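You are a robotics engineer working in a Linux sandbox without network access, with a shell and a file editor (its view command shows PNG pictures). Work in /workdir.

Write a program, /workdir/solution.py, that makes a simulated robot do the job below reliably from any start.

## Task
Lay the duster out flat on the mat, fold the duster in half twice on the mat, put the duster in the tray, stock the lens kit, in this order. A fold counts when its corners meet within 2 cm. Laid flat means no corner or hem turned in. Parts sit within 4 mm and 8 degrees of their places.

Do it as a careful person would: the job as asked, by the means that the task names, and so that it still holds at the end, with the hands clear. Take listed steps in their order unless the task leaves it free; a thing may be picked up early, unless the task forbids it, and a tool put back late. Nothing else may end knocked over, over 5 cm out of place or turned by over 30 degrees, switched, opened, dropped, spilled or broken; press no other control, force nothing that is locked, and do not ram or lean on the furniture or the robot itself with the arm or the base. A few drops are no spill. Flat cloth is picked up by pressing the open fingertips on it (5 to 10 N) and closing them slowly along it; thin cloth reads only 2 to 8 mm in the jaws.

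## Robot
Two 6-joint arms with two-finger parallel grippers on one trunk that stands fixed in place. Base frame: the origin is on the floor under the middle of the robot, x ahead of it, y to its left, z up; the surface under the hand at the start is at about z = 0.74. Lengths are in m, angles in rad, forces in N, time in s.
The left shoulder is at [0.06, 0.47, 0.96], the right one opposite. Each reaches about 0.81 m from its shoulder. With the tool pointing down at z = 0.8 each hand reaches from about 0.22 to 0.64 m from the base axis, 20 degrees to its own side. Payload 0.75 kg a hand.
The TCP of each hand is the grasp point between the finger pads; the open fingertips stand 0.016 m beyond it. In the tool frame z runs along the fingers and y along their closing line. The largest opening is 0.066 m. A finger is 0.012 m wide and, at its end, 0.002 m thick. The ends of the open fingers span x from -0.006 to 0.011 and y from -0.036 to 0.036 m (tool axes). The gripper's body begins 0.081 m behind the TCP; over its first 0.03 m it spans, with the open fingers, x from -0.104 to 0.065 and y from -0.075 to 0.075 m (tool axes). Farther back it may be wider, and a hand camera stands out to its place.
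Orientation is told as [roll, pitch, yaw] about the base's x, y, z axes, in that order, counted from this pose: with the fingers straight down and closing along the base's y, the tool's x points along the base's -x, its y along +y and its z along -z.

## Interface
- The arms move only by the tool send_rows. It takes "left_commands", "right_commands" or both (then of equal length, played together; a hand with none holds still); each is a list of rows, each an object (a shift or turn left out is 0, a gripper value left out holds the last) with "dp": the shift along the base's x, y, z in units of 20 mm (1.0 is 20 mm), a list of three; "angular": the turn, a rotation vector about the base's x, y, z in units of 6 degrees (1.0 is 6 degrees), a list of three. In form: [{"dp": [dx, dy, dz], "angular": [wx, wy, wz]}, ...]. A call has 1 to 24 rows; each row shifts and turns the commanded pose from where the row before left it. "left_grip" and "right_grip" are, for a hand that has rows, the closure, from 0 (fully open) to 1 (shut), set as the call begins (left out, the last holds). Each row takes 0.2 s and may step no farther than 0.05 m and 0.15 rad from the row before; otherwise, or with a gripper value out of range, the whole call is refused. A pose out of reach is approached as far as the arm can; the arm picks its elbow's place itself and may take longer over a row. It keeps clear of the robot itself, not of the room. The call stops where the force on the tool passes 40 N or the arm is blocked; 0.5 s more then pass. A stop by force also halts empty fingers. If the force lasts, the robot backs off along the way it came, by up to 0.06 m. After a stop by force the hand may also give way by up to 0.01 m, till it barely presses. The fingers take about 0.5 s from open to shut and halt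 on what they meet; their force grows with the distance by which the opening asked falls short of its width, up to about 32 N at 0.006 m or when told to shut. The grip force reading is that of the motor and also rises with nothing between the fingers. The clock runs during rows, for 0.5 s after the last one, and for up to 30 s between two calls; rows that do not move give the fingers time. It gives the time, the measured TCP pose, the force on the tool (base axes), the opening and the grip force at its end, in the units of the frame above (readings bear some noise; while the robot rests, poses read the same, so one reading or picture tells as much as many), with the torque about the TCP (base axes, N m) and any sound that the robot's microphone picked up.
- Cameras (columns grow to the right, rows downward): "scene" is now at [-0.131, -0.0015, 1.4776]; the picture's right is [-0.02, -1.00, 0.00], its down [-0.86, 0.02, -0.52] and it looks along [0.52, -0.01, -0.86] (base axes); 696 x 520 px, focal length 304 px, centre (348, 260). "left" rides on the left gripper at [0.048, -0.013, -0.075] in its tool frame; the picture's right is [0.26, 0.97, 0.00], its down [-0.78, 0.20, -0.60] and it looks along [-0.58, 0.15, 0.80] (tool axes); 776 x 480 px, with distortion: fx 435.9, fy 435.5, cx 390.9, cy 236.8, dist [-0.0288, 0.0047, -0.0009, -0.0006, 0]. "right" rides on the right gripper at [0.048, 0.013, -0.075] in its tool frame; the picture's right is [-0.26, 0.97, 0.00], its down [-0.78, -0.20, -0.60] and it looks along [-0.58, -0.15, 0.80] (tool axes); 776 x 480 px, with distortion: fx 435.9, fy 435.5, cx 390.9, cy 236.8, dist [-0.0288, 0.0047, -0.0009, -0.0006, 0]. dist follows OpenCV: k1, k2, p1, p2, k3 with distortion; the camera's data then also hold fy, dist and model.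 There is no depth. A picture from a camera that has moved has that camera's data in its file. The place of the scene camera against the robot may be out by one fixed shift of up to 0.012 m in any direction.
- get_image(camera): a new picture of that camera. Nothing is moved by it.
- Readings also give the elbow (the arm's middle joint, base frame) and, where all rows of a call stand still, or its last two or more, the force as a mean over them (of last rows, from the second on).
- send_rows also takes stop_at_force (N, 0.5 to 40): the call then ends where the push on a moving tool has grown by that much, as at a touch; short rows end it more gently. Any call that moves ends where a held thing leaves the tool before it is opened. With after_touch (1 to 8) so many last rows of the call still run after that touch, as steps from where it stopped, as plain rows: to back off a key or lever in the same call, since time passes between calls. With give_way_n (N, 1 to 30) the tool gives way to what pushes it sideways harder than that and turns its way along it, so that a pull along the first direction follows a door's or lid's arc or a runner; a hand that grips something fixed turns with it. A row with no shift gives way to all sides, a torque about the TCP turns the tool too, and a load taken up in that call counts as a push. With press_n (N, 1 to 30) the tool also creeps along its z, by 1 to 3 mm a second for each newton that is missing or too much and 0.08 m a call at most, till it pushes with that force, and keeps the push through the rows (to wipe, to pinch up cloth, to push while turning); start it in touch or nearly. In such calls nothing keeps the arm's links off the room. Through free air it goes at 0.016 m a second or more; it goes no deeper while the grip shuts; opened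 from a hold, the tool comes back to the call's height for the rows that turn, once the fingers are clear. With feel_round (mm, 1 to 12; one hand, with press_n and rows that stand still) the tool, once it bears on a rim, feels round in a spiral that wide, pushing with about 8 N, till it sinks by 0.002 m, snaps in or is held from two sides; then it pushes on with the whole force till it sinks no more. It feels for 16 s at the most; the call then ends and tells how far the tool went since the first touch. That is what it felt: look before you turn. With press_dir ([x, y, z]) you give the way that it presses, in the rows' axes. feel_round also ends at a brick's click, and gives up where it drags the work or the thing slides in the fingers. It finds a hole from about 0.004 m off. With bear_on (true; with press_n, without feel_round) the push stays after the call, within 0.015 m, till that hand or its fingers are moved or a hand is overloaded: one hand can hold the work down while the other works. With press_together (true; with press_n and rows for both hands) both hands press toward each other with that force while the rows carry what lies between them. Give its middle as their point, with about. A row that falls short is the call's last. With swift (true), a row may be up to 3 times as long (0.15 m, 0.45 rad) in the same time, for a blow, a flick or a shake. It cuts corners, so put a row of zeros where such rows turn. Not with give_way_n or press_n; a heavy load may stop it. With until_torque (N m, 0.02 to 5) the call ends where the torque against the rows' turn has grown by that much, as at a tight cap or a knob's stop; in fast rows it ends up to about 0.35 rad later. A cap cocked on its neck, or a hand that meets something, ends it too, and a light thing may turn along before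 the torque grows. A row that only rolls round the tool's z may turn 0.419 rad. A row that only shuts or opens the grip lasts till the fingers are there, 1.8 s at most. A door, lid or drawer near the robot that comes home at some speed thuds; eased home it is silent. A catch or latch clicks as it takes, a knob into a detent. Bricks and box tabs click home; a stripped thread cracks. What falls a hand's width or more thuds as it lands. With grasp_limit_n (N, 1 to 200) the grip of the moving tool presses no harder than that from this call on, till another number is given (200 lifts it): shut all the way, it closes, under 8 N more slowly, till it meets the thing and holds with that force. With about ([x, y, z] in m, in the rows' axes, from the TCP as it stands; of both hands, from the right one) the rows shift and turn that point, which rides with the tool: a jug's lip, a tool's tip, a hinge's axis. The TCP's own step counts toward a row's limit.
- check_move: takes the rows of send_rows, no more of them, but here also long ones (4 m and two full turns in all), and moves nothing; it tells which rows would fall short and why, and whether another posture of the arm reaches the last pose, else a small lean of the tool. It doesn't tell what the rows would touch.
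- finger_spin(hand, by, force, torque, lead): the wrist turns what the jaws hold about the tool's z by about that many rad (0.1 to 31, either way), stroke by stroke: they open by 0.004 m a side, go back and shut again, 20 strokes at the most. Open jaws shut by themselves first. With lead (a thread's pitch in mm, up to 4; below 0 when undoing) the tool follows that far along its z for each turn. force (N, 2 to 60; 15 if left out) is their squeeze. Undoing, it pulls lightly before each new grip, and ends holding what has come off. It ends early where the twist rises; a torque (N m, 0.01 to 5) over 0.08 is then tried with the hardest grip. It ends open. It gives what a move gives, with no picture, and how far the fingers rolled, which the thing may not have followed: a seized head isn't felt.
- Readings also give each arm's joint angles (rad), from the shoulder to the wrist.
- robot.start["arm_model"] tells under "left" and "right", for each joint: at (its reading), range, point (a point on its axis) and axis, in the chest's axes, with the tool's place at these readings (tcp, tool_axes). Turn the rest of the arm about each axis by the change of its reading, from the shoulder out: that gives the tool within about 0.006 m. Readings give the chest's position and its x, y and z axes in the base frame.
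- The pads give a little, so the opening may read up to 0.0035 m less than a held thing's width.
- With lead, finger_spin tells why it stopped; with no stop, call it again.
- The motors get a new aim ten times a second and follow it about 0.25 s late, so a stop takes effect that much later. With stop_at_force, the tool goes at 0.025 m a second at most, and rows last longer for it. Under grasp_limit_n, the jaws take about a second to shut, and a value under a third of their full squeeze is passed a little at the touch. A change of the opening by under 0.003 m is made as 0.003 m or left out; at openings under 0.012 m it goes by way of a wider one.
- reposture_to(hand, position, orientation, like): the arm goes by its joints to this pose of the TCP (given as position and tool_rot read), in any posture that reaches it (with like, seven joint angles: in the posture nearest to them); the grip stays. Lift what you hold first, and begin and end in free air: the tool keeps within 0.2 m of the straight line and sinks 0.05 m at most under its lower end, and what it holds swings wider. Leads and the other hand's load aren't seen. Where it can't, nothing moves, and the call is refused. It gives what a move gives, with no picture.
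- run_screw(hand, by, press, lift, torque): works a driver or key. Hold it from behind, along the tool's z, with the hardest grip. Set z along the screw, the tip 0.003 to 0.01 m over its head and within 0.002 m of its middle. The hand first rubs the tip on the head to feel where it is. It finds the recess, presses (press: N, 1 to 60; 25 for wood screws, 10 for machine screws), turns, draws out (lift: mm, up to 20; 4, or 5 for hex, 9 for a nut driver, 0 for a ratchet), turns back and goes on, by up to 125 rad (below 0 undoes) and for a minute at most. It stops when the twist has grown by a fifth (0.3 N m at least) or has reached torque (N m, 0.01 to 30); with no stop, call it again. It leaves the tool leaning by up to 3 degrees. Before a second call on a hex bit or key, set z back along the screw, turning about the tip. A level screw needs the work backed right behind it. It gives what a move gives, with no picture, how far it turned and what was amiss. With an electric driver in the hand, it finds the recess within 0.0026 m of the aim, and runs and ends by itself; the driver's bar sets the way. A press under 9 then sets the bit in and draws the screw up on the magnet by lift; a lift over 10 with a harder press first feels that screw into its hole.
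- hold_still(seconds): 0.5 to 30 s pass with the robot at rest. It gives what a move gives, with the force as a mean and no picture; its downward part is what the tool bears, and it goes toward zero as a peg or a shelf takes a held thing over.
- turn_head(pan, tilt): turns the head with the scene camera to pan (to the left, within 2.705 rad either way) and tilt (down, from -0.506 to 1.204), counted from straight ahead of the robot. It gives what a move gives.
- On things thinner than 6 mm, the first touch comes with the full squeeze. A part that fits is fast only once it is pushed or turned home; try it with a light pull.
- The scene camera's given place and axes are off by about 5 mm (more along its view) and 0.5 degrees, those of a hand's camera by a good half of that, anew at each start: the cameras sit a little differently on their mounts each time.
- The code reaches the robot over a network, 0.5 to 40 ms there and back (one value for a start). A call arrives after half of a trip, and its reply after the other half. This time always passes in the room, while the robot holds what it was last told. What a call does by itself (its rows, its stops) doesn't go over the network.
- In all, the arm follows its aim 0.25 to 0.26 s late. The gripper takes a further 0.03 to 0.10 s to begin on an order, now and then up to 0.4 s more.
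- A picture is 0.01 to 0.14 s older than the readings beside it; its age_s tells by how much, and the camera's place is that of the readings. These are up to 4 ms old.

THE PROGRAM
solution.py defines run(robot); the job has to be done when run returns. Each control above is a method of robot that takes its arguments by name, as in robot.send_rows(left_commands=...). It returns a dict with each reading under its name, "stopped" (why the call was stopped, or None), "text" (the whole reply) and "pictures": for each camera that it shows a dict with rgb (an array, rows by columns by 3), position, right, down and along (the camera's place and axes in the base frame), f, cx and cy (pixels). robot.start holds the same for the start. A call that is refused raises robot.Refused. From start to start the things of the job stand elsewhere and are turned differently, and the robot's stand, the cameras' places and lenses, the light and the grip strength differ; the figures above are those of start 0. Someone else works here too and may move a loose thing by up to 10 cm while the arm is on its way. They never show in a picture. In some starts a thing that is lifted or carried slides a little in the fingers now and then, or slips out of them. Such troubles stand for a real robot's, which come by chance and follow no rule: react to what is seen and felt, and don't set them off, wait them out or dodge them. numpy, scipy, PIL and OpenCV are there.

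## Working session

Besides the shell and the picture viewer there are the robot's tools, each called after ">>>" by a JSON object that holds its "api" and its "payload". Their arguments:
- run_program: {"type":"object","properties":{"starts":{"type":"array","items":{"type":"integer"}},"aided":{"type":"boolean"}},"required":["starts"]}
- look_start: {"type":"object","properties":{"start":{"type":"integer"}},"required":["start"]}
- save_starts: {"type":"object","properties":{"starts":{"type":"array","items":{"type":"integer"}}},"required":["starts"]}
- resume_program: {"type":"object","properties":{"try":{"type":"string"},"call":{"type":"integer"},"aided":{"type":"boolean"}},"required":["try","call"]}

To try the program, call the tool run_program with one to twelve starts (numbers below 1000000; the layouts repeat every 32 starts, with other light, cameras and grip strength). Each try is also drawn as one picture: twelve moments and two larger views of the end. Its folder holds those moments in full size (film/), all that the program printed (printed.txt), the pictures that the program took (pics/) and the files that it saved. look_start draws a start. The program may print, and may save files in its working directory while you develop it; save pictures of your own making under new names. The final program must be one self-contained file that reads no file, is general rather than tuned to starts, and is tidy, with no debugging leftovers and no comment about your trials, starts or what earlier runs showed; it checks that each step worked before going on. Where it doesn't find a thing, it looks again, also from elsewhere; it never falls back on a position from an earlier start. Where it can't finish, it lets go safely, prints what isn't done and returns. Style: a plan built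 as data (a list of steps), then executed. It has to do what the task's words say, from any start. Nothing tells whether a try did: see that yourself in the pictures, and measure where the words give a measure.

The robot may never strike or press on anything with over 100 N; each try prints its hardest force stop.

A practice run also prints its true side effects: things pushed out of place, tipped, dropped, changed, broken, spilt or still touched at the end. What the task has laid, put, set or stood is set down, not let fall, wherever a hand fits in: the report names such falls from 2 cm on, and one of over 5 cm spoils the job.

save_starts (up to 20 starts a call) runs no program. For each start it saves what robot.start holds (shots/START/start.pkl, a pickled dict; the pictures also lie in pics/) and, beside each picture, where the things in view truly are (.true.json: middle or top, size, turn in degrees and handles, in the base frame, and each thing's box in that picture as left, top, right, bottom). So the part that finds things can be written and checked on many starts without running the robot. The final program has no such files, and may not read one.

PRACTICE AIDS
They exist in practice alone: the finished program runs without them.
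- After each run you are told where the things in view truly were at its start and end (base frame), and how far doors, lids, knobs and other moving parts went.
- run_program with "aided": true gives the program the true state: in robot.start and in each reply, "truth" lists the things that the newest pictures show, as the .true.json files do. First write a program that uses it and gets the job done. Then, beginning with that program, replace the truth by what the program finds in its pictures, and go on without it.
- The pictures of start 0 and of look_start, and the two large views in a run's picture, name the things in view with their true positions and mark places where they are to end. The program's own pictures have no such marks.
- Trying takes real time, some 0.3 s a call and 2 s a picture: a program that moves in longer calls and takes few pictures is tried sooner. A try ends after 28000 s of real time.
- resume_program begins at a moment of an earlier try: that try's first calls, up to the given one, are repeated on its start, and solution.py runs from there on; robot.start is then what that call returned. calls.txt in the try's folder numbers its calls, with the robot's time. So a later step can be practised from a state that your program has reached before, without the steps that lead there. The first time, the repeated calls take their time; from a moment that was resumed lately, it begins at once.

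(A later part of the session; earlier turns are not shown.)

```bash
cd /workdir; wc -l src/*; cat build.sh; cat src/10_geometry.py src/30_arms.py
```

```text
    79 src/05_dev.py
   135 src/10_geometry.py
   161 src/20_pictures.py
    54 src/25_fitting.py
   200 src/30_arms.py
   274 src/40_pinch.py
   433 src/50_spread.py
   239 src/60_fold.py
   175 src/75_kitsight.py
   251 src/80_kit.py
    47 src/85_tray.py
    58 src/90_plan.py
  2106 total
#!/bin/bash
# usage: build.sh [extra files] : development build
cd /workdir; cat src/05_dev.py src/[1-9]*.py "$@" > solution.py; echo; echo 'run = dev(run)' >> solution.py; python3 -m py_compile solution.py && echo built
"""Spread the duster, fold it twice, lay it in the tray and stock the lens kit.

Lengths are in metres, angles in degrees, places in the base frame.  A hand's
pose is (x, y, z, yaw, lean_x, lean_y): the jaws close at right angles to the
heading yaw, and the fingers lean from straight down towards (lean_x, lean_y).
"""
from dataclasses import dataclass
from functools import partial
from itertools import permutations

import cv2
import numpy as np
from numpy.linalg import norm
from scipy.ndimage import gaussian_filter1d, minimum_filter1d
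from scipy.optimize import least_squares
from scipy.spatial.transform import Rotation

HANDS = ("left", "right")
SIDE_OF = {"left": 1, "right": -1}
SHOULDER = {"left": np.array([0.06, 0.47, 0.96]), "right": np.array([0.06, -0.47, 0.96])}
UPPER_ARM, FOREARM, WRIST_TO_TCP = 0.3059, 0.3, 0.2
FINGERTIP, FULL_OPENING = 0.016, 0.066
PARKED = {"left": (0.25, 0.45, 1.05, -10, 10, 0), "right": (0.25, -0.33, 1.05, 30, 9, 5)}
POSE_SCALE = np.array([1, 1, 1, 0.002, 0.002, 0.002])
UP = np.array([0.0, 0.0, 1.0])
FINGERS_DOWN = np.diag([-1.0, 1.0, -1.0])

TABLE = 0.741
MAT_HALF = np.array([0.19, 0.20])
SIDE = 0.316


class Failed(Exception):
    """A step could not be done."""


# ---------------------------------------------------------------- geometry

def unit(v):
    return np.asarray(v, float) / norm(v)


def heading(v):
    return np.degrees(np.arctan2(v[1], v[0]))


def towards(angle):
    return np.array([np.cos(np.radians(angle)), np.sin(np.radians(angle))])


def wrap(angle):
    return (angle + 180) % 360 - 180


def at(p, z):
    return np.array([p[0], p[1], z], float)


def bearing(hand, p):
    return heading((p[0] - SHOULDER[hand][0], p[1] - SHOULDER[hand][1]))


def turn(rotvec):
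    return Rotation.from_rotvec(rotvec).as_matrix()


def turn_between(a, b):
    return Rotation.from_matrix(b @ a.T).as_rotvec()


def leaning(lean_x, lean_y):
    return turn(np.radians([lean_y, -lean_x, 0]))


def tool_axes(yaw, lean_x, lean_y):
    return leaning(lean_x, lean_y) @ turn(UP * np.radians(yaw)) @ FINGERS_DOWN


def lowest_edge(axes):
    """Where the fingertips first meet the table, from the TCP."""
    return axes @ [np.interp(-axes[2, 0], [-0.15, 0.15], [-0.003, 0.0075]), 0, FINGERTIP]


def tips_at(p, z, yaw, tilt=0, lean=None):
    """The pose with the fingertips over p at height z, tilted towards the heading lean (or yaw)."""
    wrist = np.r_[yaw, tilt * towards(yaw if lean is None else lean)]
    return np.r_[at(p, z) - lowest_edge(tool_axes(*wrist)), wrist]


def posture(hand, p, axes):
    """Joint angles (rad) for a pose, and the tool's twist per radian of each joint."""
    shoulder, along = SHOULDER[hand], axes[:, 2]
    wrist = p - WRIST_TO_TCP * along
    span = wrist - shoulder
    length = np.clip(norm(span), 0.05, UPPER_ARM + FOREARM - 1e-4)
    outward = unit(at(span, 0))
    sideways = np.cross(UP, outward)
    lean = np.arctan2(span @ outward, span[2]) - np.arccos(
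        (UPPER_ARM ** 2 + length ** 2 - FOREARM ** 2) / (2 * UPPER_ARM * length))
    bend = np.arccos((length ** 2 - UPPER_ARM ** 2 - FOREARM ** 2) / (2 * UPPER_ARM * FOREARM))
    elbow = shoulder + UPPER_ARM * (outward * np.sin(lean) + UP * np.cos(lean))
    forearm = outward * np.sin(lean + bend) + UP * np.cos(lean + bend)
    hinge = unit(np.cross(forearm, along) + 1e-9)
    angles = np.array([
        np.arctan2(span[1], span[0]), lean, bend,
        np.arctan2(sideways @ along, np.cross(sideways, forearm) @ along),
        np.arccos(np.clip(forearm @ along, -1, 1)),
        np.arctan2(np.cross(hinge, axes[:, 1]) @ along, hinge @ axes[:, 1])])
    about = np.array([UP, sideways, sideways, forearm, hinge, along])
    levers = p - np.array([shoulder, shoulder, elbow, wrist, wrist, wrist])
    return angles, np.c_[about, np.cross(about, levers)].T


def reachable(hand, pose, least_bend=0.4):
    """Whether a pose keeps clear of joint limits, full stretch and a straight wrist."""
    angles, _ = posture(hand, np.asarray(pose[:3], float), tool_axes(*pose[3:]))
    roll = 2.7 if pose[2] > 0.9 else 1.5
    return bool(np.all(angles > [-1.7, -1.5, least_bend, -roll, 0.22, -2.85])
                and np.all(angles < [1.7, 1.37, 2.45, roll, 2.05, 2.85]))


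def leant(pose, lean):
    """The pose with that much more lean, turned about the fingertips."""
    wrist = pose[3:] + np.r_[0, lean]
    return np.r_[pose[:3] + FINGERTIP * (tool_axes(*pose[3:]) - tool_axes(*wrist))[:, 2], wrist]


def within_reach(hand, pose):
    """The pose with the least added lean at which it is reachable; high up, with room to spare."""
    outward = towards(bearing(hand, pose))
    for least_bend in (np.interp(pose[2], [0.83, 0.95], [0.4, 0.75]), 0.55, 0.4, 0.25):
        for extra in sorted(range(-40, 82, 2), key=abs):
            if reachable(hand, leant(pose, extra * outward), least_bend):
                return leant(pose, extra * outward)
    return pose


# ---------------------------------------------------------------- the robot

class Rig:
    """Moves the arms and takes pictures, correcting both by what calibrate found."""

    def __init__(self, robot):
        self.robot, self.state = robot, robot.start
        self.errors = {camera: np.zeros(9) for camera in ("scene", *HANDS)}
        self.random = np.random.default_rng(0)
        self.backdrop = None
        self.trail = dict.fromkeys(HANDS, 1)  # 1 where held cloth leaves the jaws towards the heading yaw, else -1

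    def reading(self, hand):
        axes = Rotation.from_euler("xyz", self.state[hand + "_tool_rot"]).as_matrix() @ FINGERS_DOWN
        return np.array(self.state[hand + "_position"]), axes

    def corrected(self, hand, p, axes, sign=1):
        twist = sign * posture(hand, p, axes)[1] @ self.errors[hand][:6]
        return p + twist[3:], turn(twist[:3]) @ axes

    def tool(self, hand):
        return self.corrected(hand, *self.reading(hand))

    def tips(self, hand):
        p, axes = self.tool(hand)
        return p + FINGERTIP * axes[:, 2]

    def pose(self, hand):
        p, axes = self.tool(hand)
        lean = np.degrees(np.arccos(np.clip(-axes[2, 2], -1, 1))) * towards(heading(axes[:, 2]))
        yaw, ahead = heading((leaning(*lean).T @ axes)[:, 1]) - 90, bearing(hand, p)
        return np.r_[p, ahead + wrap(yaw - ahead), lean]

    def width(self, hand):
        return self.state[hand + "_width"]

    def force(self, hand):
        return np.array(self.state[hand + "_contact_force"])

    def shot(self, camera):
        """An uncorrected view, and a function that corrects it for given errors."""
        view = View.of(self.robot.get_image(camera=camera)["pictures"][camera])
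        if camera == "scene":
            return view, lambda errors: view.moved(errors[:6], view.position)
        p, axes = self.reading(camera)
        twists = posture(camera, p, axes)[1]
        return view, lambda errors: view.moved(
            twists @ errors[:6] + np.r_[0, 0, 0, axes @ errors[6:]], p)

    def look(self, camera):
        return self.shot(camera)[1](self.errors[camera])

    def send(self, rows, grip=None, **options):
        """Play rows of (shift, turn) for each hand; grip gives openings. True if all were played."""
        for hand, opening in (grip or {}).items():
            options[hand + "_grip"] = 1 - opening / FULL_OPENING
        for first in range(0, max(map(len, rows.values())), 24):
            commands = {hand + "_commands": [{"dp": list(shift / 0.02), "angular": list(np.degrees(spin) / 6)}
                                             for shift, spin in steps[first:first + 24]]
                        for hand, steps in rows.items()}
            self.state = self.robot.send_rows(**commands, **options)
            show(self, rows)  #D
            if self.state["stopped"] or "short by" in self.state["text"]:
                return False
        return True

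    def shift(self, shifts, step=0.02, rows=1, **options):
        rows = max(rows, *(int(np.ceil(norm(shift) / step)) for shift in shifts.values()))
        return self.send({hand: [(np.asarray(shift, float) / rows, np.zeros(3))] * rows
                          for hand, shift in shifts.items()}, **options)

    def stay(self, hands, rows=1, **options):
        return self.shift({hand: np.zeros(3) for hand in hands}, rows=rows, **options)

    def rows_through(self, paths):
        rows = {}
        for hand, poses in paths.items():
            stations = [self.reading(hand)] + [self.corrected(hand, pose[:3], tool_axes(*pose[3:]), -1) for pose in poses]
            rows[hand] = [(b[0] - a[0], turn_between(a[1], b[1])) for a, b in zip(stations, stations[1:])]
        split = {hand: [] for hand in rows}
        for together in zip(*rows.values()):
            parts = 1 + int(max(max(norm(shift) / 0.049, norm(spin) / 0.145) for shift, spin in together))
            for hand, (shift, spin) in zip(rows, together):
                split[hand] += [(shift / parts, spin / parts)] * parts
        return split

    def move(self, paths, step=0.04, **options):
        """Take each hand through its poses (one, or as many as the other's), leaning it where reach needs that."""
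        paths = {hand: np.vstack([self.pose(hand), path]) for hand, path in paths.items()}
        for hand, path in paths.items():
            ahead = bearing(hand, path.T)
            path[:, 3] = ahead + wrap(path[:, 3] - ahead)
        dense = {hand: [] for hand in paths}
        for leg in range(1, max(map(len, paths.values()))):
            count = 1 + int(max(max(norm(change[:3]) / step, norm(change[3:]) / 6)
                                for change in (path[leg] - path[leg - 1] for path in paths.values())))
            for hand, path in paths.items():
                dense[hand] += [within_reach(hand, pose) for pose in np.linspace(*path[leg - 1:leg + 1], count + 1)[1:]]
        for _ in range(5):
            if self.send(self.rows_through(dense), **options):
                return True
            done = np.argmin(sum(norm((np.array(poses) - self.pose(hand)) * POSE_SCALE, axis=1)
                                 for hand, poses in dense.items()))
            dense = {hand: poses[done + 2:] for hand, poses in dense.items()}
            if "left the tool" not in (self.state["stopped"] or "left the tool") or not any(dense.values()):
                break
        return False

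    def settle(self, poses, within=0.0015, **options):
        """Repeat a short move till the soft joints have really got there, or what lies below holds the hand up."""
        poses = {hand: np.array(within_reach(hand, pose)) for hand, pose in poses.items()}
        for attempt in range(4):
            for hand, pose in poses.items():
                if attempt and self.force(hand)[2] > 12:
                    pose[2] = max(pose[2], self.pose(hand)[2])
            misses = [self.pose(hand) - pose for hand, pose in poses.items()]
            if all(norm(miss[:3]) < within and norm(miss[3:]) < 500 * within for miss in misses):
                break
            self.move(poses, step=0.02, **options)

    def miss(self, hand, pose):
        """The turn and the shift that would take a hand to a pose."""
        p, axes = self.tool(hand)
        return np.r_[turn_between(axes, tool_axes(*pose[3:])), pose[:3] - p]

    def swoop(self, fixes, drop, deeper=0.0, **options):
        """Back off with every joint and come straight down again, moved by a fix, so that the joints stick as before."""
        rows = {}
        for hand, fix in fixes.items():
            twists = posture(hand, *self.reading(hand))[1]
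            rates = np.linalg.solve(twists, np.r_[0, 0, 0, UP])
            way = np.where(np.abs(rates) > 0.5, np.sign(rates), [-1, 1, 1, 1, 1, 1])
            up = np.r_[0, 0, 0, UP] * drop
            aside = twists @ (way * np.radians([1.2, 0.8, 0.8, 3, 3, 3]))
            aside[5] = 0.006
            steps = [up, aside] + [(fix - aside) / 2] * 2 + [-up / 3] * round(3 + 3 * deeper / drop)
            rows[hand] = [(step[3:], step[:3]) for step in steps]
        return self.send(rows, **options)

    def rise(self, hands, z):
        self.shift({hand: UP * max(0.0, z - self.pose(hand)[2]) for hand in hands}, step=0.03)

    def park(self, hands=HANDS):
        away = [hand for hand in hands if norm(self.pose(hand)[:3] - PARKED[hand][:3]) > 0.04]
        if away:
            self.move({hand: [np.r_[self.pose(hand)[:2], max(self.pose(hand)[2], 0.93), self.pose(hand)[3:]],
                              PARKED[hand]] for hand in away})

    def calibrate(self, shots, mat):
        """Refine the errors of joints and cameras, and the mat's place, by views of the mat's border."""
        joints = np.r_[np.radians([0.5, 0.5, 0.5, 2, 2, 3]), [0.0005] * 3]
        spread = np.r_[np.radians([0.5] * 3), [0.01] * 6, joints, joints]
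        cameras = ("scene", *HANDS)
        known = np.array([self.errors[camera] for camera in cameras])
        seen = [(cameras.index(camera), correct, mat_border(view.rgb)) for camera, view, correct in shots]

        def misfit(x):
            errors = known + (x[2:] * spread).reshape(3, 9)
            return np.concatenate([off_border(correct(errors[i]), pixels, mat + x[:2] / 100) * 0.2
                                   for i, correct, pixels in seen if len(pixels) > 20] + [x[2:] * 0.5])

        x = least_squares(misfit, np.zeros(29), loss="soft_l1", f_scale=0.5).x
        self.errors = dict(zip(cameras, known + (x[2:] * spread).reshape(3, 9)))
        log("calibrated", mat + x[:2] / 100, [(c, np.degrees(e[:6]).round(2).tolist(), (e[6:] * 1000).round(1).tolist()) if c != "scene" else (np.degrees(e[:3]).round(2).tolist(), (e[3:6] * 1000).round(1).tolist()) for c, e in self.errors.items()], "rms px", np.sqrt(np.mean(misfit(x)[:-27] ** 2)) * 5, [len(s[2]) for s in seen])  #D
        return mat + x[:2] / 100


SURVEY = [
    {"left": (-0.08, 0.17, 0.97, -55, 0, 0), "right": (-0.17, -0.24, 0.97, 50, 6, 8)},
    {"left": (0.02, 0.20, 0.88, -115, 0, 0), "right": (-0.13, -0.20, 0.88, 5, 20, 2)},
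    {"left": (0.0, 0.07, 0.88, 15, 10, 3), "right": (-0.15, -0.22, 0.88, 95, 0, 15)},
]


def survey(rig):
    """Find the mat, and calibrate the arms and cameras on it. Returns its centre."""
    rig.move({hand: PARKED[hand] for hand in HANDS}, grip=dict.fromkeys(HANDS, FULL_OPENING))
    for pan, tilt in [(0.22, 0.9), (0.0, 1.0), (0.45, 0.9)]:
        rig.state = rig.robot.turn_head(pan=pan, tilt=tilt)
        shots = [("scene", *rig.shot("scene"))]
        table = shots[0][1].from_above([0.5, 0.2], 0.45, 0.002)
        places = table.places(pixels_of(mat_mask(table.rgb)))
        if len(places) and np.all(np.abs(np.ptp(places, axis=0) - 2 * MAT_HALF) < 0.06):
            break
    else:
        raise Failed("the mat was not found")
    mat, rig.backdrop = (places.min(0) + places.max(0)) / 2, shots[0][1].rgb
    fingers = {hand: [] for hand in HANDS}
    for poses in SURVEY:
        rig.move({hand: np.add(pose, [*mat, 0, 0, 0, 0]) for hand, pose in poses.items()})
        rig.stay(HANDS)
        for hand in HANDS:
            shots.append((hand, *rig.shot(hand)))
            fingers[hand].append(shots[-1][1].in_frame(*rig.reading(hand)))
    for hand in HANDS:
        rig.errors[hand][6:] = camera_offset(fingers[hand])
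    log("OFFSETS", [rig.errors[hand][6:] * 1000 for hand in HANDS])  #D
    return rig.calibrate(shots, mat)
```

```bash
cd /workdir; cat src/40_pinch.py src/60_fold.py
```

```text
# ---------------------------------------------------------------- taking hold of cloth

PRESS = {"press_n": 7, "press_dir": [0, 0, -1]}
FIRM_PRESS = {**PRESS, "press_n": 14, "bear_on": True}
PINCH_OPENING = 0.05


def wrist_for(hand, point, pleat, leeway, least_tilt=0, margin=0.015):
    """(cost, yaw, tilt) of the best way to pinch up a pleat of that heading at a point, or None."""
    ahead = bearing(hand, point)
    options = []
    for off in range(-leeway, leeway + 1, 5 if leeway < 30 else 10):
        for yaw in (ahead + wrap(pleat + off - ahead), ahead + wrap(pleat + off + 180 - ahead)):
            if abs(yaw - ahead) > 115:
                continue
            for tilt in range(least_tilt, 42, 3):
                if all(reachable(hand, tips_at(point + side * margin * towards(ahead), z, yaw, tilt))
                       for side, z in [(1, TABLE), (-1, TABLE), (0, TABLE + 0.06)]):
                    options.append((abs(off) + 0.3 * tilt + 0.1 * abs(yaw - ahead), yaw, tilt))
                    break
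    return min(options, default=None)


def roll_of(rig, hand):
    return np.degrees(np.arcsin(rig.tool(hand)[1][2, 1]))


def lopsided(rig, hand):
    """Where the table bears on the open fingers: 1 at one fingertip, -1 at the other, 0 at both alike."""
    force = rig.force(hand)
    torque = rig.state[hand + "_wrist_torque"] - np.cross(lowest_edge(rig.tool(hand)[1]), force)
    return torque[:2] @ towards(rig.pose(hand)[3]) / (max(force[2], 8) * rig.width(hand) / 2)


def press_level(rig, hands):
    """Press the open fingertips on the table, and roll each hand till both of them bear."""
    rig.stay(hands, rows=5, **FIRM_PRESS)
    still, steps, before = np.zeros(3), dict.fromkeys(hands, np.radians(1.1)), dict.fromkeys(hands, 0)
    for _ in range(8):
        sides = {hand: lopsided(rig, hand) for hand in hands}
        log("level", [(hand[0], round(roll_of(rig, hand), 2), round(sides[hand], 2), rig.force(hand)[2], (rig.tips(hand) * 1000).round(1).tolist()) for hand in hands])  #D
        uneven = [hand for hand in hands if abs(sides[hand]) > 0.45]
        if not uneven:
            break
        rows = {}
        for hand in uneven:
            steps[hand] *= 0.6 if sides[hand] * before[hand] < 0 else 1
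            before[hand] = np.clip(sides[hand], -1, 1)
            rows[hand] = [(still, at(towards(rig.pose(hand)[3]), 0) * steps[hand] * before[hand]), (still, still)]
        rig.send(rows, **FIRM_PRESS)


@dataclass
class Hold:
    """Where to pinch: at a tip of the cloth, in a pleat of that heading.

    With an offset the outer fingertip stands that far from the tip; without, the jaws close across the tip.
    """
    tip: Tip
    pleat: float
    offset: np.ndarray = None

    @classmethod
    def across(cls, tip):
        return cls(tip, heading(tip.outward))

    def wrist(self, hand):
        if self.offset is None:
            return wrist_for(hand, self.tip.point - 0.02 * self.tip.outward, self.pleat, 50)
        return wrist_for(hand, self.tip.point + self.offset - 0.01 * self.tip.outward, self.pleat, 20, 15)


def viewpoint(point, z, yaw, tilt, aside=0.0):
    """A pose from which the hand's camera sees a point between the open fingers."""
    pose = tips_at(point, z, yaw, tilt)
    pose[:3] = at(point, z) - tool_axes(*pose[3:]) @ [-0.028, aside, 0.095]
    return pose


def height_of(views, point):
    """The height of the cloth's border, which the first view shows over a point of the table."""
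    masks = [duster_mask(view.rgb) for view in views]
    pixel = views[0].project(at(point, TABLE))
    steps = np.linspace(-0.012, 0.012, 25)
    square = np.array([(x, y, 0) for x in steps for y in steps])

    def mismatch(z):
        points = views[0].on_plane(pixel, z) + square
        one, other = (sample(mask, view.project(points)) for mask, view in zip(masks, views))
        return np.mean(one != other) + 0.3 * (z - TABLE)

    return min(TABLE + np.arange(0, 0.05, 0.002), key=mismatch)


def pinch_spot(views, hold, yaw, opening):
    """Where to close the jaws, from two close views of the tip; None if it is not there."""
    def cloth_at(z, around, radius):
        chart = views[0].from_above(around, 0.08, 0.0005, z)
        mask = opened(duster_mask(chart.rgb), 5)
        places = chart.places(pixels_of(mask))
        return chart, mask, places[norm(places - around, axis=1) < radius]

    _, _, cloth = cloth_at(TABLE, hold.tip.point, 0.035 if hold.offset is not None else 0.05)
    if len(cloth) < 50:
        save("p", views[0].rgb, text="none")  #D
        return None
    seen = cloth[np.argmax(cloth @ hold.tip.outward)]
    z = height_of(views, seen)
    end = views[0].on_plane(views[0].project(at(seen, TABLE)), z)[:2]
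    chart, mask, cloth = cloth_at(z, end, 0.025)
    across, steps = towards(yaw + 90), np.arange(-0.05, 0.0501, 0.001)
    if hold.offset is not None:
        spot = end + hold.offset - across * np.sign(across @ hold.tip.outward) * opening / 2
    else:
        inward = unit(cloth.mean(0) - end)
        for depth in np.arange(0.014, 0.029, 0.002):
            covered = steps[sample(mask, chart.pixels(end + depth * inward + steps[:, None] * across))]
            if len(covered) > 1000 * opening + 3:
                break
        if len(covered) == 0:
            return None
        slack = max(0, (np.ptp(covered) - opening) / 2 - 0.003)
        middle = (covered[0] + covered[-1]) / 2
        spot = end + depth * inward + across * (middle - np.clip(middle, -slack, slack))
    save("p", chart.rgb, chart.pixels(np.array([hold.tip.point, end, spot + across * opening / 2, spot - across * opening / 2])), f"z{(z - TABLE) * 1000:.0f} {off_corner(at(end, z))}")  #D
    return spot


def holding(rig, hand):
    return 0.0002 < rig.width(hand) < 0.025 and rig.state[hand + "_grip_force"] > 1.5


def touch_down(rig, spots, wrists, opening, within, aim=None):
    """Press the fingertips on the spots, after rehearsing the way in the air; land again where they miss.

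    within gives each hand's leeway along its heading and along its jaws.  After each landing, aim may tell a better spot.
    """
    hover = 0.016
    poses = {hand: tips_at(spot, TABLE + hover, *wrists[hand]) for hand, spot in spots.items()}
    rig.move({hand: [pose + np.r_[height * UP, 0, 0, 0] for height in (0.03, 0.004)] for hand, pose in poses.items()},
             step=0.03, grip=dict.fromkeys(spots, opening))
    for _ in range(2):
        rig.swoop({hand: rig.miss(hand, pose) for hand, pose in poses.items()}, 0.015)
    fixes, drop, deeper = {hand: rig.miss(hand, pose) * 0.7 for hand, pose in poses.items()}, 0.015, hover
    for attempt in range(8):
        rig.swoop(fixes, drop, deeper)
        rig.stay(fixes, rows=4, **PRESS)
        if aim:
            poses = {hand: tips_at(aim(hand), TABLE + hover, *wrists[hand]) for hand in fixes}
        misses = {hand: rig.miss(hand, poses[hand]) * [1, 1, 1, 1, 1, 0] for hand in fixes}
        log("TOUCH", *[(h, (m[3:5] * 1000).round(1).tolist(), np.degrees(m[:3]).round(1).tolist(), rig.force(h)) for h, m in misses.items()])  #D
        fixes = {hand: miss * (0.8 if attempt else 1) for hand, miss in misses.items() if np.any(
            np.abs(miss[3:5] @ towards(wrists[hand][0] + np.array([0, 90]))) > np.multiply(within[hand], 1 + 0.1 * attempt))}
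        drop, deeper = 0.021, 0.0
        if not fixes:
            break


def shut_on(rig, hands):
    """Close the pressed fingertips along the cloth. Returns the hands that missed, lifted clear."""
    for hand in hands: hp(rig, hand)  #D
    for _ in range(2):
        if rig.stay(hands, grip=dict.fromkeys(hands, 0), grasp_limit_n=30, **PRESS) and all(
                rig.width(hand) < 0.01 for hand in hands):
            break
    for hand in hands: log("CLOSED", _calls[0], hand, rig.width(hand), rig.state[hand + "_grip_force"])  #D
    rig.shift(dict.fromkeys(hands, 0.014 * UP), step=0.002, grip=dict.fromkeys(hands, 0), grasp_limit_n=200)
    for hand in hands: hp(rig, hand); log("SHUT", _calls[0], hand, rig.width(hand), rig.state[hand + "_grip_force"], rig.tips(hand), rig.force(hand)[2], own())  #D
    missed = [hand for hand in hands if not holding(rig, hand)]
    if missed:
        rig.shift(dict.fromkeys(missed, 0.03 * UP))
    return missed


def close_on(rig, spots, wrists, opening, lift=0.055):
    """Press the fingertips on the spots, close them along the cloth and lift. Returns the hands that missed."""
    poses = {hand: tips_at(spot, TABLE + 0.009, *wrists[hand]) for hand, spot in spots.items()}
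    rig.move({hand: [pose + np.r_[height * UP, 0, 0, 0] for height in (0.04, 0.012)] for hand, pose in poses.items()},
             step=0.02, grip=dict.fromkeys(spots, opening))
    rig.settle(poses, 0.002)
    press_level(rig, spots)
    for _ in range(3):
        if rig.stay(spots, grip=dict.fromkeys(spots, 0), grasp_limit_n=30, **PRESS) and all(
                rig.width(hand) < 0.006 for hand in spots):
            break
    rig.shift({hand: lift * UP for hand in spots}, grip=dict.fromkeys(spots, 0), grasp_limit_n=200)
    for hand in spots: log("PINCH", hand, opening, wrists[hand], rig.width(hand), off_corner(rig.tips(hand)))  #D
    return [hand for hand in spots if not holding(rig, hand)]


def pinch(rig, holds):
    """Pinch up the cloth at each given hand's hold. True if every hand has it."""
    wrists = {hand: hold.wrist(hand)[1:] for hand, hold in holds.items()}
    waiting, opening = list(holds), PINCH_OPENING
    for hand, hold in holds.items():
        rig.trail[hand] = -np.sign(hold.tip.outward @ towards(wrists[hand][0]))
    rig.rise(waiting, 0.86)
    for attempt in range(3):
        views = {hand: [] for hand in waiting}
        for aside in (0.03, 0.0):
            poses = {hand: viewpoint(holds[hand].tip.point, TABLE, *wrists[hand], aside * SIDE_OF[hand])
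                     for hand in waiting}
            if aside and not attempt:
                poses = {hand: [np.r_[pose[:2], 0.88, pose[3:]], pose] for hand, pose in poses.items()}
            rig.move(poses, grip=dict.fromkeys(waiting, FULL_OPENING))
            for hand in waiting:
                views[hand].insert(0, rig.look(hand))
        spots = {hand: pinch_spot(views[hand], holds[hand], wrists[hand][0], opening) for hand in waiting}
        if any(spot is None for spot in spots.values()):
            return False
        waiting = close_on(rig, spots, wrists, opening)
        if not waiting:
            return True
        opening = min(FULL_OPENING, opening + 0.008)
    return False


def let_go(rig, hands, opening=0.03):
    rig.stay(hands, grip=dict.fromkeys(hands, opening))
    rig.rise(hands, 0.86)


def set_down(rig, hands):
    rig.move({hand: rig.pose(hand) - np.r_[max(0, rig.tips(hand)[2] - TABLE - 0.02) * UP, 0, 0, 0] for hand in hands})
    let_go(rig, hands)


def span(rig):
    return norm(rig.tips("left") - rig.tips("right"))


def stretch(rig, most):
    """Part the hands till the cloth is taut, or to the given width."""
    apart = unit(rig.tips("left") - rig.tips("right"))
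    for _ in range(4):
        before = span(rig)
        if before > most - 0.004 or not all(holding(rig, hand) for hand in HANDS):
            break
        way = apart * (most + 0.006 - before) / 2
        rig.shift({"left": way, "right": -way}, step=0.004, stop_at_force=5)
        log("stretch", before, span(rig))  #D
        if span(rig) < before + 0.004:
            break


def stroke_wrist(hand, start, end):
    farthest = max(start, end, key=lambda p: norm(p - SHOULDER[hand][:2]))
    return wrist_for(hand, farthest, bearing(hand, farthest), 0, 2, margin=0.002)


def share_in_reach(hand, start, shift):
    """How much of a stroke along the table a hand can make."""
    return next((share for share in np.arange(1, 0, -0.025) if stroke_wrist(hand, start, start + share * shift)), 0)


def drag(rig, strokes):
    """Press the shut fingertips of each hand on the cloth at a start and pull it along the table to an end."""
    wrists = {hand: stroke_wrist(hand, *stroke)[1:] for hand, stroke in strokes.items()}
    rig.rise(strokes, 0.82)
    rig.move({hand: [tips_at(start, z, *wrists[hand]) for z in (0.82, TABLE + 0.025)]
              for hand, (start, _) in strokes.items()}, grip=dict.fromkeys(strokes, 0))
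    rig.settle({hand: tips_at(start, TABLE + 0.008, *wrists[hand]) for hand, (start, _) in strokes.items()}, 0.003)
    rig.stay(strokes, rows=7, **PRESS)
    begun = {hand: rig.tips(hand)[:2] for hand in strokes}
    pieces = 1 + int(max(norm(end - start) for start, end in strokes.values()) / 0.025)
    for piece in range(1, pieces + 3):
        ways = {hand: begun[hand] + (end - start) * min(1, piece / pieces) - rig.tips(hand)[:2]
                for hand, (start, end) in strokes.items()}
        if piece > pieces and max(map(norm, ways.values())) < 0.004:
            break
        rig.shift({hand: at(way, 0) for hand, way in ways.items()}, step=0.008, **PRESS)
    rig.move({hand: rig.pose(hand) + np.r_[0.06 * UP, 0, 0, 0] for hand in strokes}, step=0.02)


# ---------------------------------------------------------------- folding

FOLD_OPENING = 0.056


def look_closely(rig, points, wrists):
    """A picture from each hand of its point on the table."""
    rig.rise(points, 0.83)
    rig.move({hand: viewpoint(point, TABLE + 0.02, *wrists[hand]) for hand, point in points.items()},
             grip=dict.fromkeys(points, FULL_OPENING))
    rig.stay(points)
    return {hand: rig.look(hand) for hand in points}


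def corner_in(view, point, outward):
    """The cloth's outermost place near a point."""
    chart = view.from_above(point - 0.02 * unit(outward), 0.04, 0.0005, TABLE + 0.002)
    places = chart.places(pixels_of(largest(opened(duster_mask(chart.rgb), 3))))
    if len(places) < 200:
        raise Failed("the duster is not where it was")
    corner = places[np.argsort(places @ outward)[-6:]].mean(0)
    save("p", chart.rgb, chart.pixels(np.array([point, corner])), f"{off_corner(corner)}"); log("CORNER", point, corner, ((corner - own()[off_corner(corner)[0], :2]) * 1000).round(1))  #D
    return corner


def side_middles(rig, sheet, wrists):
    """The middles of the sheet's left and right side, each from its hand's close looks at the ends."""
    ends = {hand: [] for hand in HANDS}
    for picks in ({"left": 0, "right": 2}, {"left": 3, "right": 1}):
        views = look_closely(rig, {hand: sheet.corners[i] for hand, i in picks.items()}, wrists)
        for hand, i in picks.items():
            outward = sum(unit(sheet.corners[i] - sheet.corners[(i + step) % 4]) for step in (-1, 1))
            ends[hand].append(corner_in(views[hand], sheet.corners[i], outward))
    return {hand: np.mean(ends[hand], axis=0) for hand in HANDS}


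def border_in(view, point, outward, z=TABLE + 0.001):
    """Where the cloth ends, on a line through a point near its border."""
    line = point + np.arange(-0.025, 0.02, 0.0003)[:, None] * outward
    cloth = sample(duster_mask(view.rgb), view.project(np.c_[line, np.full(len(line), z)]))
    if not cloth.any() or cloth[-1]:
        raise Failed("the duster's edge is not where it was")
    return line[np.flatnonzero(cloth)[-1]]


def ledge_in(view, border, outward, z=TABLE + 0.001):
    """How far the lower layer sticks out at a place on the border: up to the dark line under the upper layer's hem."""
    pace = 0.0002
    depths = np.arange(0, 0.05, pace)
    strip = border - depths[:, None, None] * outward + np.linspace(-0.003, 0.003, 15)[:, None] * outward[::-1] * [1, -1]
    light = read_at(log_colours(view, 0.5)[..., :2].mean(2), view, np.insert(strip, 2, z, axis=2)).mean(1)
    dips = [min(light[i - 6:i].max(), light[i:i + 40].max()) - light[i] for i in range(9, len(light) - 10)]
    found = np.flatnonzero(np.nan_to_num(dips) > 0.07)
    return depths[9 + found[0] + np.argmin(light[9 + found[0]:][:8])] if len(found) else 0.0


def beside(view, point, outward, z=TABLE + 0.001):
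    """The cloth's border on both sides of a point, and how far a lower layer sticks out there."""
    borders = np.array([border_in(view, point + side * outward[::-1] * [1, -1], outward, z) for side in (-0.02, -0.012, 0.012, 0.02)])
    ledges = [ledge_in(view, border, outward, z) for border in borders]
    log("LEDGE", (np.array(ledges) * 1000).round(1)); dump("ledge", (view.rgb, view.position, view.axes, view.lens, view.distortion, point, outward, z, own()))  #D
    return borders.mean(0), np.mean(np.sort(ledges)[1:3])


def crest_poses(right, along, width, z, wrists, lean=(0, 0)):
    """Poses with the fingertips on a level line that starts at the right hand; wrists are (turn, tilt) against it."""
    return {hand: leant(tips_at(right + width * towards(along) * (hand == "left"), z, along + wrists[hand][0],
                                wrists[hand][1], along), np.array(lean)) for hand in HANDS}


def trail_down(rig, along, end, way, run, wrists, over, slack=0.0):
    """Lift the held crest till the cloth hangs free, turn it to the heading along, and trail it down.

    The right hand travels in the direction way for the length run, and ends over end.
    """
    right, line = rig.tips("right")[:2], (rig.tips("left") - rig.tips("right"))[:2]
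    width, begun = norm(line) + 0.002 + slack, heading(line)
    stations = [crest_poses(right, begun, width, 0.92, wrists)]
    stations += [crest_poses(right + share * (end - run * way - right), begun + share * (along - begun), width, 0.92, wrists)
                 for share in np.linspace(0, 1, 7)[1:]]
    rig.move({hand: [station[hand] for station in stations] for hand in HANDS}, step=0.025)
    log("HUNG", own(), span(rig), width, [rig.width(h) for h in HANDS]); sv(rig, "hung")  #D
    require_hold(rig)
    course = [(1, 0.145, 0), (0.75, 0.118, 0.25), (0.45, 0.075, 0.6), (0.2, 0.035, 0.9), (0, 0.012, 1)]
    stations = [crest_poses(end - share * run * way, along, width, TABLE + height, wrists, -tilt * over * way)
                for share, height, tilt in course]
    rig.move({hand: [station[hand] for station in stations] for hand in HANDS}, step=0.015)
    rig.move(stations[-1])
    log("DOWN", _calls[0], own(), span(rig))  #D
    rig.stay(HANDS, grip=dict.fromkeys(HANDS, 0.02))
    rig.shift({hand: at(0.02 * way, 0.012) for hand in HANDS}, step=0.01)
    rig.shift({hand: at(0.02 * way, 0.03) for hand in HANDS}, step=0.01, grip=dict.fromkeys(HANDS, FULL_OPENING))
    rig.rise(HANDS, 0.86)


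def heading_across(sheet):
    return heading(np.sum(sheet.corners * [[1], [-1], [-1], [1]], axis=0))


def side_spots(rig, sheet, wrists):
    """The places on the sheet's left and right border that lie halfway along them."""
    middles = side_middles(rig, sheet, wrists)
    views = look_closely(rig, middles, wrists)
    return {hand: border_in(views[hand], middles[hand], SIDE_OF[hand] * towards(heading_across(sheet))) for hand in HANDS}


def require_hold(rig, hands=HANDS):
    if not all(holding(rig, hand) for hand in hands):
        raise Failed("the duster slipped")


def wrist_at_right(point, along, least_tilt):
    """How the right hand reaches a border that runs square to along: its yaw and tilt, and the added depth."""
    reach = wrist_for("right", point, along, 25, least_tilt, margin=0.01)
    if reach is None:
        raise Failed("the duster is out of reach")
    log("WRIST", point, along, reach)  #D
    return reach[1:], 0.4 * FOLD_OPENING * abs(np.sin(np.radians(reach[1] - along)))


def fold_once(rig, mat):
    """Lift the duster by its middle and lay it down doubled, with the crease on the right."""
    sheet = sheet_seen(rig, mat, "before")
    along = heading_across(sheet)
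    right, deeper = wrist_at_right(sheet.corners[1:3].mean(0) + 0.015 * towards(along), along, 11)
    wrists, inward = {"left": (along, 10), "right": right}, {"left": -towards(along), "right": towards(along)}
    borders = side_spots(rig, sheet, wrists)
    slack = np.clip(SIDE - norm(borders["left"] - borders["right"]) - 0.004, 0, 0.012)
    log("SLACK", slack, norm(borders["left"] - borders["right"]), own())  #D
    borders["right"] += deeper * inward["right"]
    waiting = HANDS
    for depth in (0.011, 0.014, 0.017):
        touch_down(rig, {hand: borders[hand] + depth * inward[hand] for hand in waiting}, wrists, FOLD_OPENING,
                   dict.fromkeys(HANDS, (0.003, 0.0014)))
        waiting = shut_on(rig, waiting)
        if not waiting:
            break
    require_hold(rig)
    near = mat[0] - MAT_HALF[0] + 0.02
    reached = SHOULDER["left"][1] - np.sqrt(0.718 ** 2 - (near + span(rig) - SHOULDER["left"][0]) ** 2)
    end = np.array([near, max(mat[1] - MAT_HALF[1] + 0.035, 0.0, reached)])
    trail_down(rig, 0, end, towards(-90), min(0.2, 0.285 - end[1]), {"left": (0, 10), "right": (right[0] - along, 10)}, 20, slack)
    even_up_hem(rig, mat)


def hem_seen(rig, point, outward):
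    """From the left hand just over a point of the open hem: that point, and how far the lower layer sticks out."""
    rig.move({"left": tips_at(point, TABLE + 0.03, heading(-outward), 30)}, grip={"left": FOLD_OPENING})
    view = rig.look("left"); save("c", view.rgb, text=f"{gaps()}")  #D
    return beside(rig.look("left"), point, outward)


def shift_upper_layer(rig, spot, outward, way):
    touch_down(rig, {"left": spot}, {"left": (heading(-outward), 30)}, FOLD_OPENING, {"left": (0.005, 0.008)})
    slide(rig, "left", way * outward)
    rig.shift({"left": 0.025 * UP})


def even_up_hem(rig, mat):
    """Pull the doubled duster's upper layer out where its corners fall short of the lower ones."""
    sheet = sheet_seen(rig, mat, "uneven")
    outward, along = towards(heading_across(sheet)), unit(sheet.corners[0] - sheet.corners[3])
    points = [sheet.corners[0] - 0.035 * along, sheet.corners[3] + 0.035 * along]
    log("R FOLD1", own(), gaps())  #D
    rig.move({"left": tips_at(points[0], 0.84, heading(-outward), 30)})
    even = 0
    for end in (0, 1) * 3:
        points[end], ledge = hem_seen(rig, points[end], outward)
        log("R EVEN", end, ledge, own())  #D
        even = even + 1 if ledge < 0.008 else 0
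        if even == 2:
            break
        if not even:
            shift_upper_layer(rig, points[end] - (ledge + 0.008) * outward, outward, ledge - 0.002)


def lies_doubled(rig, mat):
    return has_shape(sheet_seen(rig, mat, "doubled?"), mat, SIDE / 2, SIDE, 0.018)


def slide(rig, hand, shift):
    """Slide the pressed fingertips along the table."""
    goal = rig.tips(hand)[:2] + shift
    for _ in range(4):
        way = goal - rig.tips(hand)[:2]
        if way @ unit(shift) < 0.002:
            break
        rig.shift({hand: at(way, 0)}, step=0.005, bear_on=True, **PRESS)
    log("SLID", (rig.tips(hand)[:2] - goal + shift) * 1000, own())  #D


def bare_lower_hem(rig, point, outward):
    """Push the upper layer back till the lower one shows at a point of the border. Returns that point."""
    for _ in range(5):
        point, ledge = hem_seen(rig, point, outward)
        log("BARE", point, ledge, own())  #D
        if ledge > 0.013:
            return point
        shift_upper_layer(rig, point - (ledge + 0.01) * outward, outward, ledge - 0.023)
    raise Failed("the lower layer does not show")


def fold_twice(rig, mat):
    """Lift the doubled duster by its crease and its lower hem, which carries the upper one, and lay it down in four."""
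    sheet = sheet_seen(rig, mat, "once")
    along = heading_across(sheet)
    outward = {hand: SIDE_OF[hand] * towards(along) for hand in HANDS}
    right, deeper = wrist_at_right(sheet.corners[1:3].mean(0) + 0.005 * towards(along), along, 32)
    wrists = {"left": (along - 180, 30), "right": right}
    borders = side_spots(rig, sheet, wrists)
    rig.move({"right": tips_at(borders["right"] + 0.08 * outward["right"], 0.83, *right)})
    borders["left"] = bare_lower_hem(rig, borders["left"], outward["left"])

    def aim(hand):
        p, axes = rig.tool(hand)
        view = rig.look(hand)
        border, ledge = beside(view, borders[hand], outward[hand], (p + lowest_edge(axes))[2])
        depth = extra + (np.clip(ledge - 0.007, 0.006, 0.01) if hand == "left" else 0.008 + deeper)
        c = p + lowest_edge(axes); save("h", view.rgb[::-1, ::-1][130:480, 160:620], [], f"{hand[0]} {(border - c[:2]) @ outward[hand] * 1000:.1f} / {depth * 1000:.1f} L{ledge * 1000:.1f}")  #D
        borders[hand] += outward[hand] * ((border - borders[hand]) @ outward[hand])
        return border - depth * outward[hand]

    waiting = HANDS
    for extra in (0, 0.001, 0.002):
        touch_down(rig, {hand: borders[hand] - {"left": 0.008, "right": 0.005}[hand] * outward[hand] for hand in waiting}, wrists, FOLD_OPENING,
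                   {"left": (0.0018, 0.002), "right": (0.004, 0.002)}, aim)
        waiting = shut_on(rig, waiting)
        if not waiting:
            break
    require_hold(rig)
    end = np.array([mat[0] - 0.13, rig.tips("right")[1]])
    trail_down(rig, 90, end, towards(180), 0.2, {"left": (-180, -35), "right": (right[0] - along, 35)}, 8)
    sheet_seen(rig, mat, "end"); log("R end", own(), gaps()); closeups(rig, mat)  #D


def lies_quartered(rig, mat):
    return has_shape(sheet_seen(rig, mat, "quartered?"), mat, SIDE / 2, SIDE / 2, 0.022)
```

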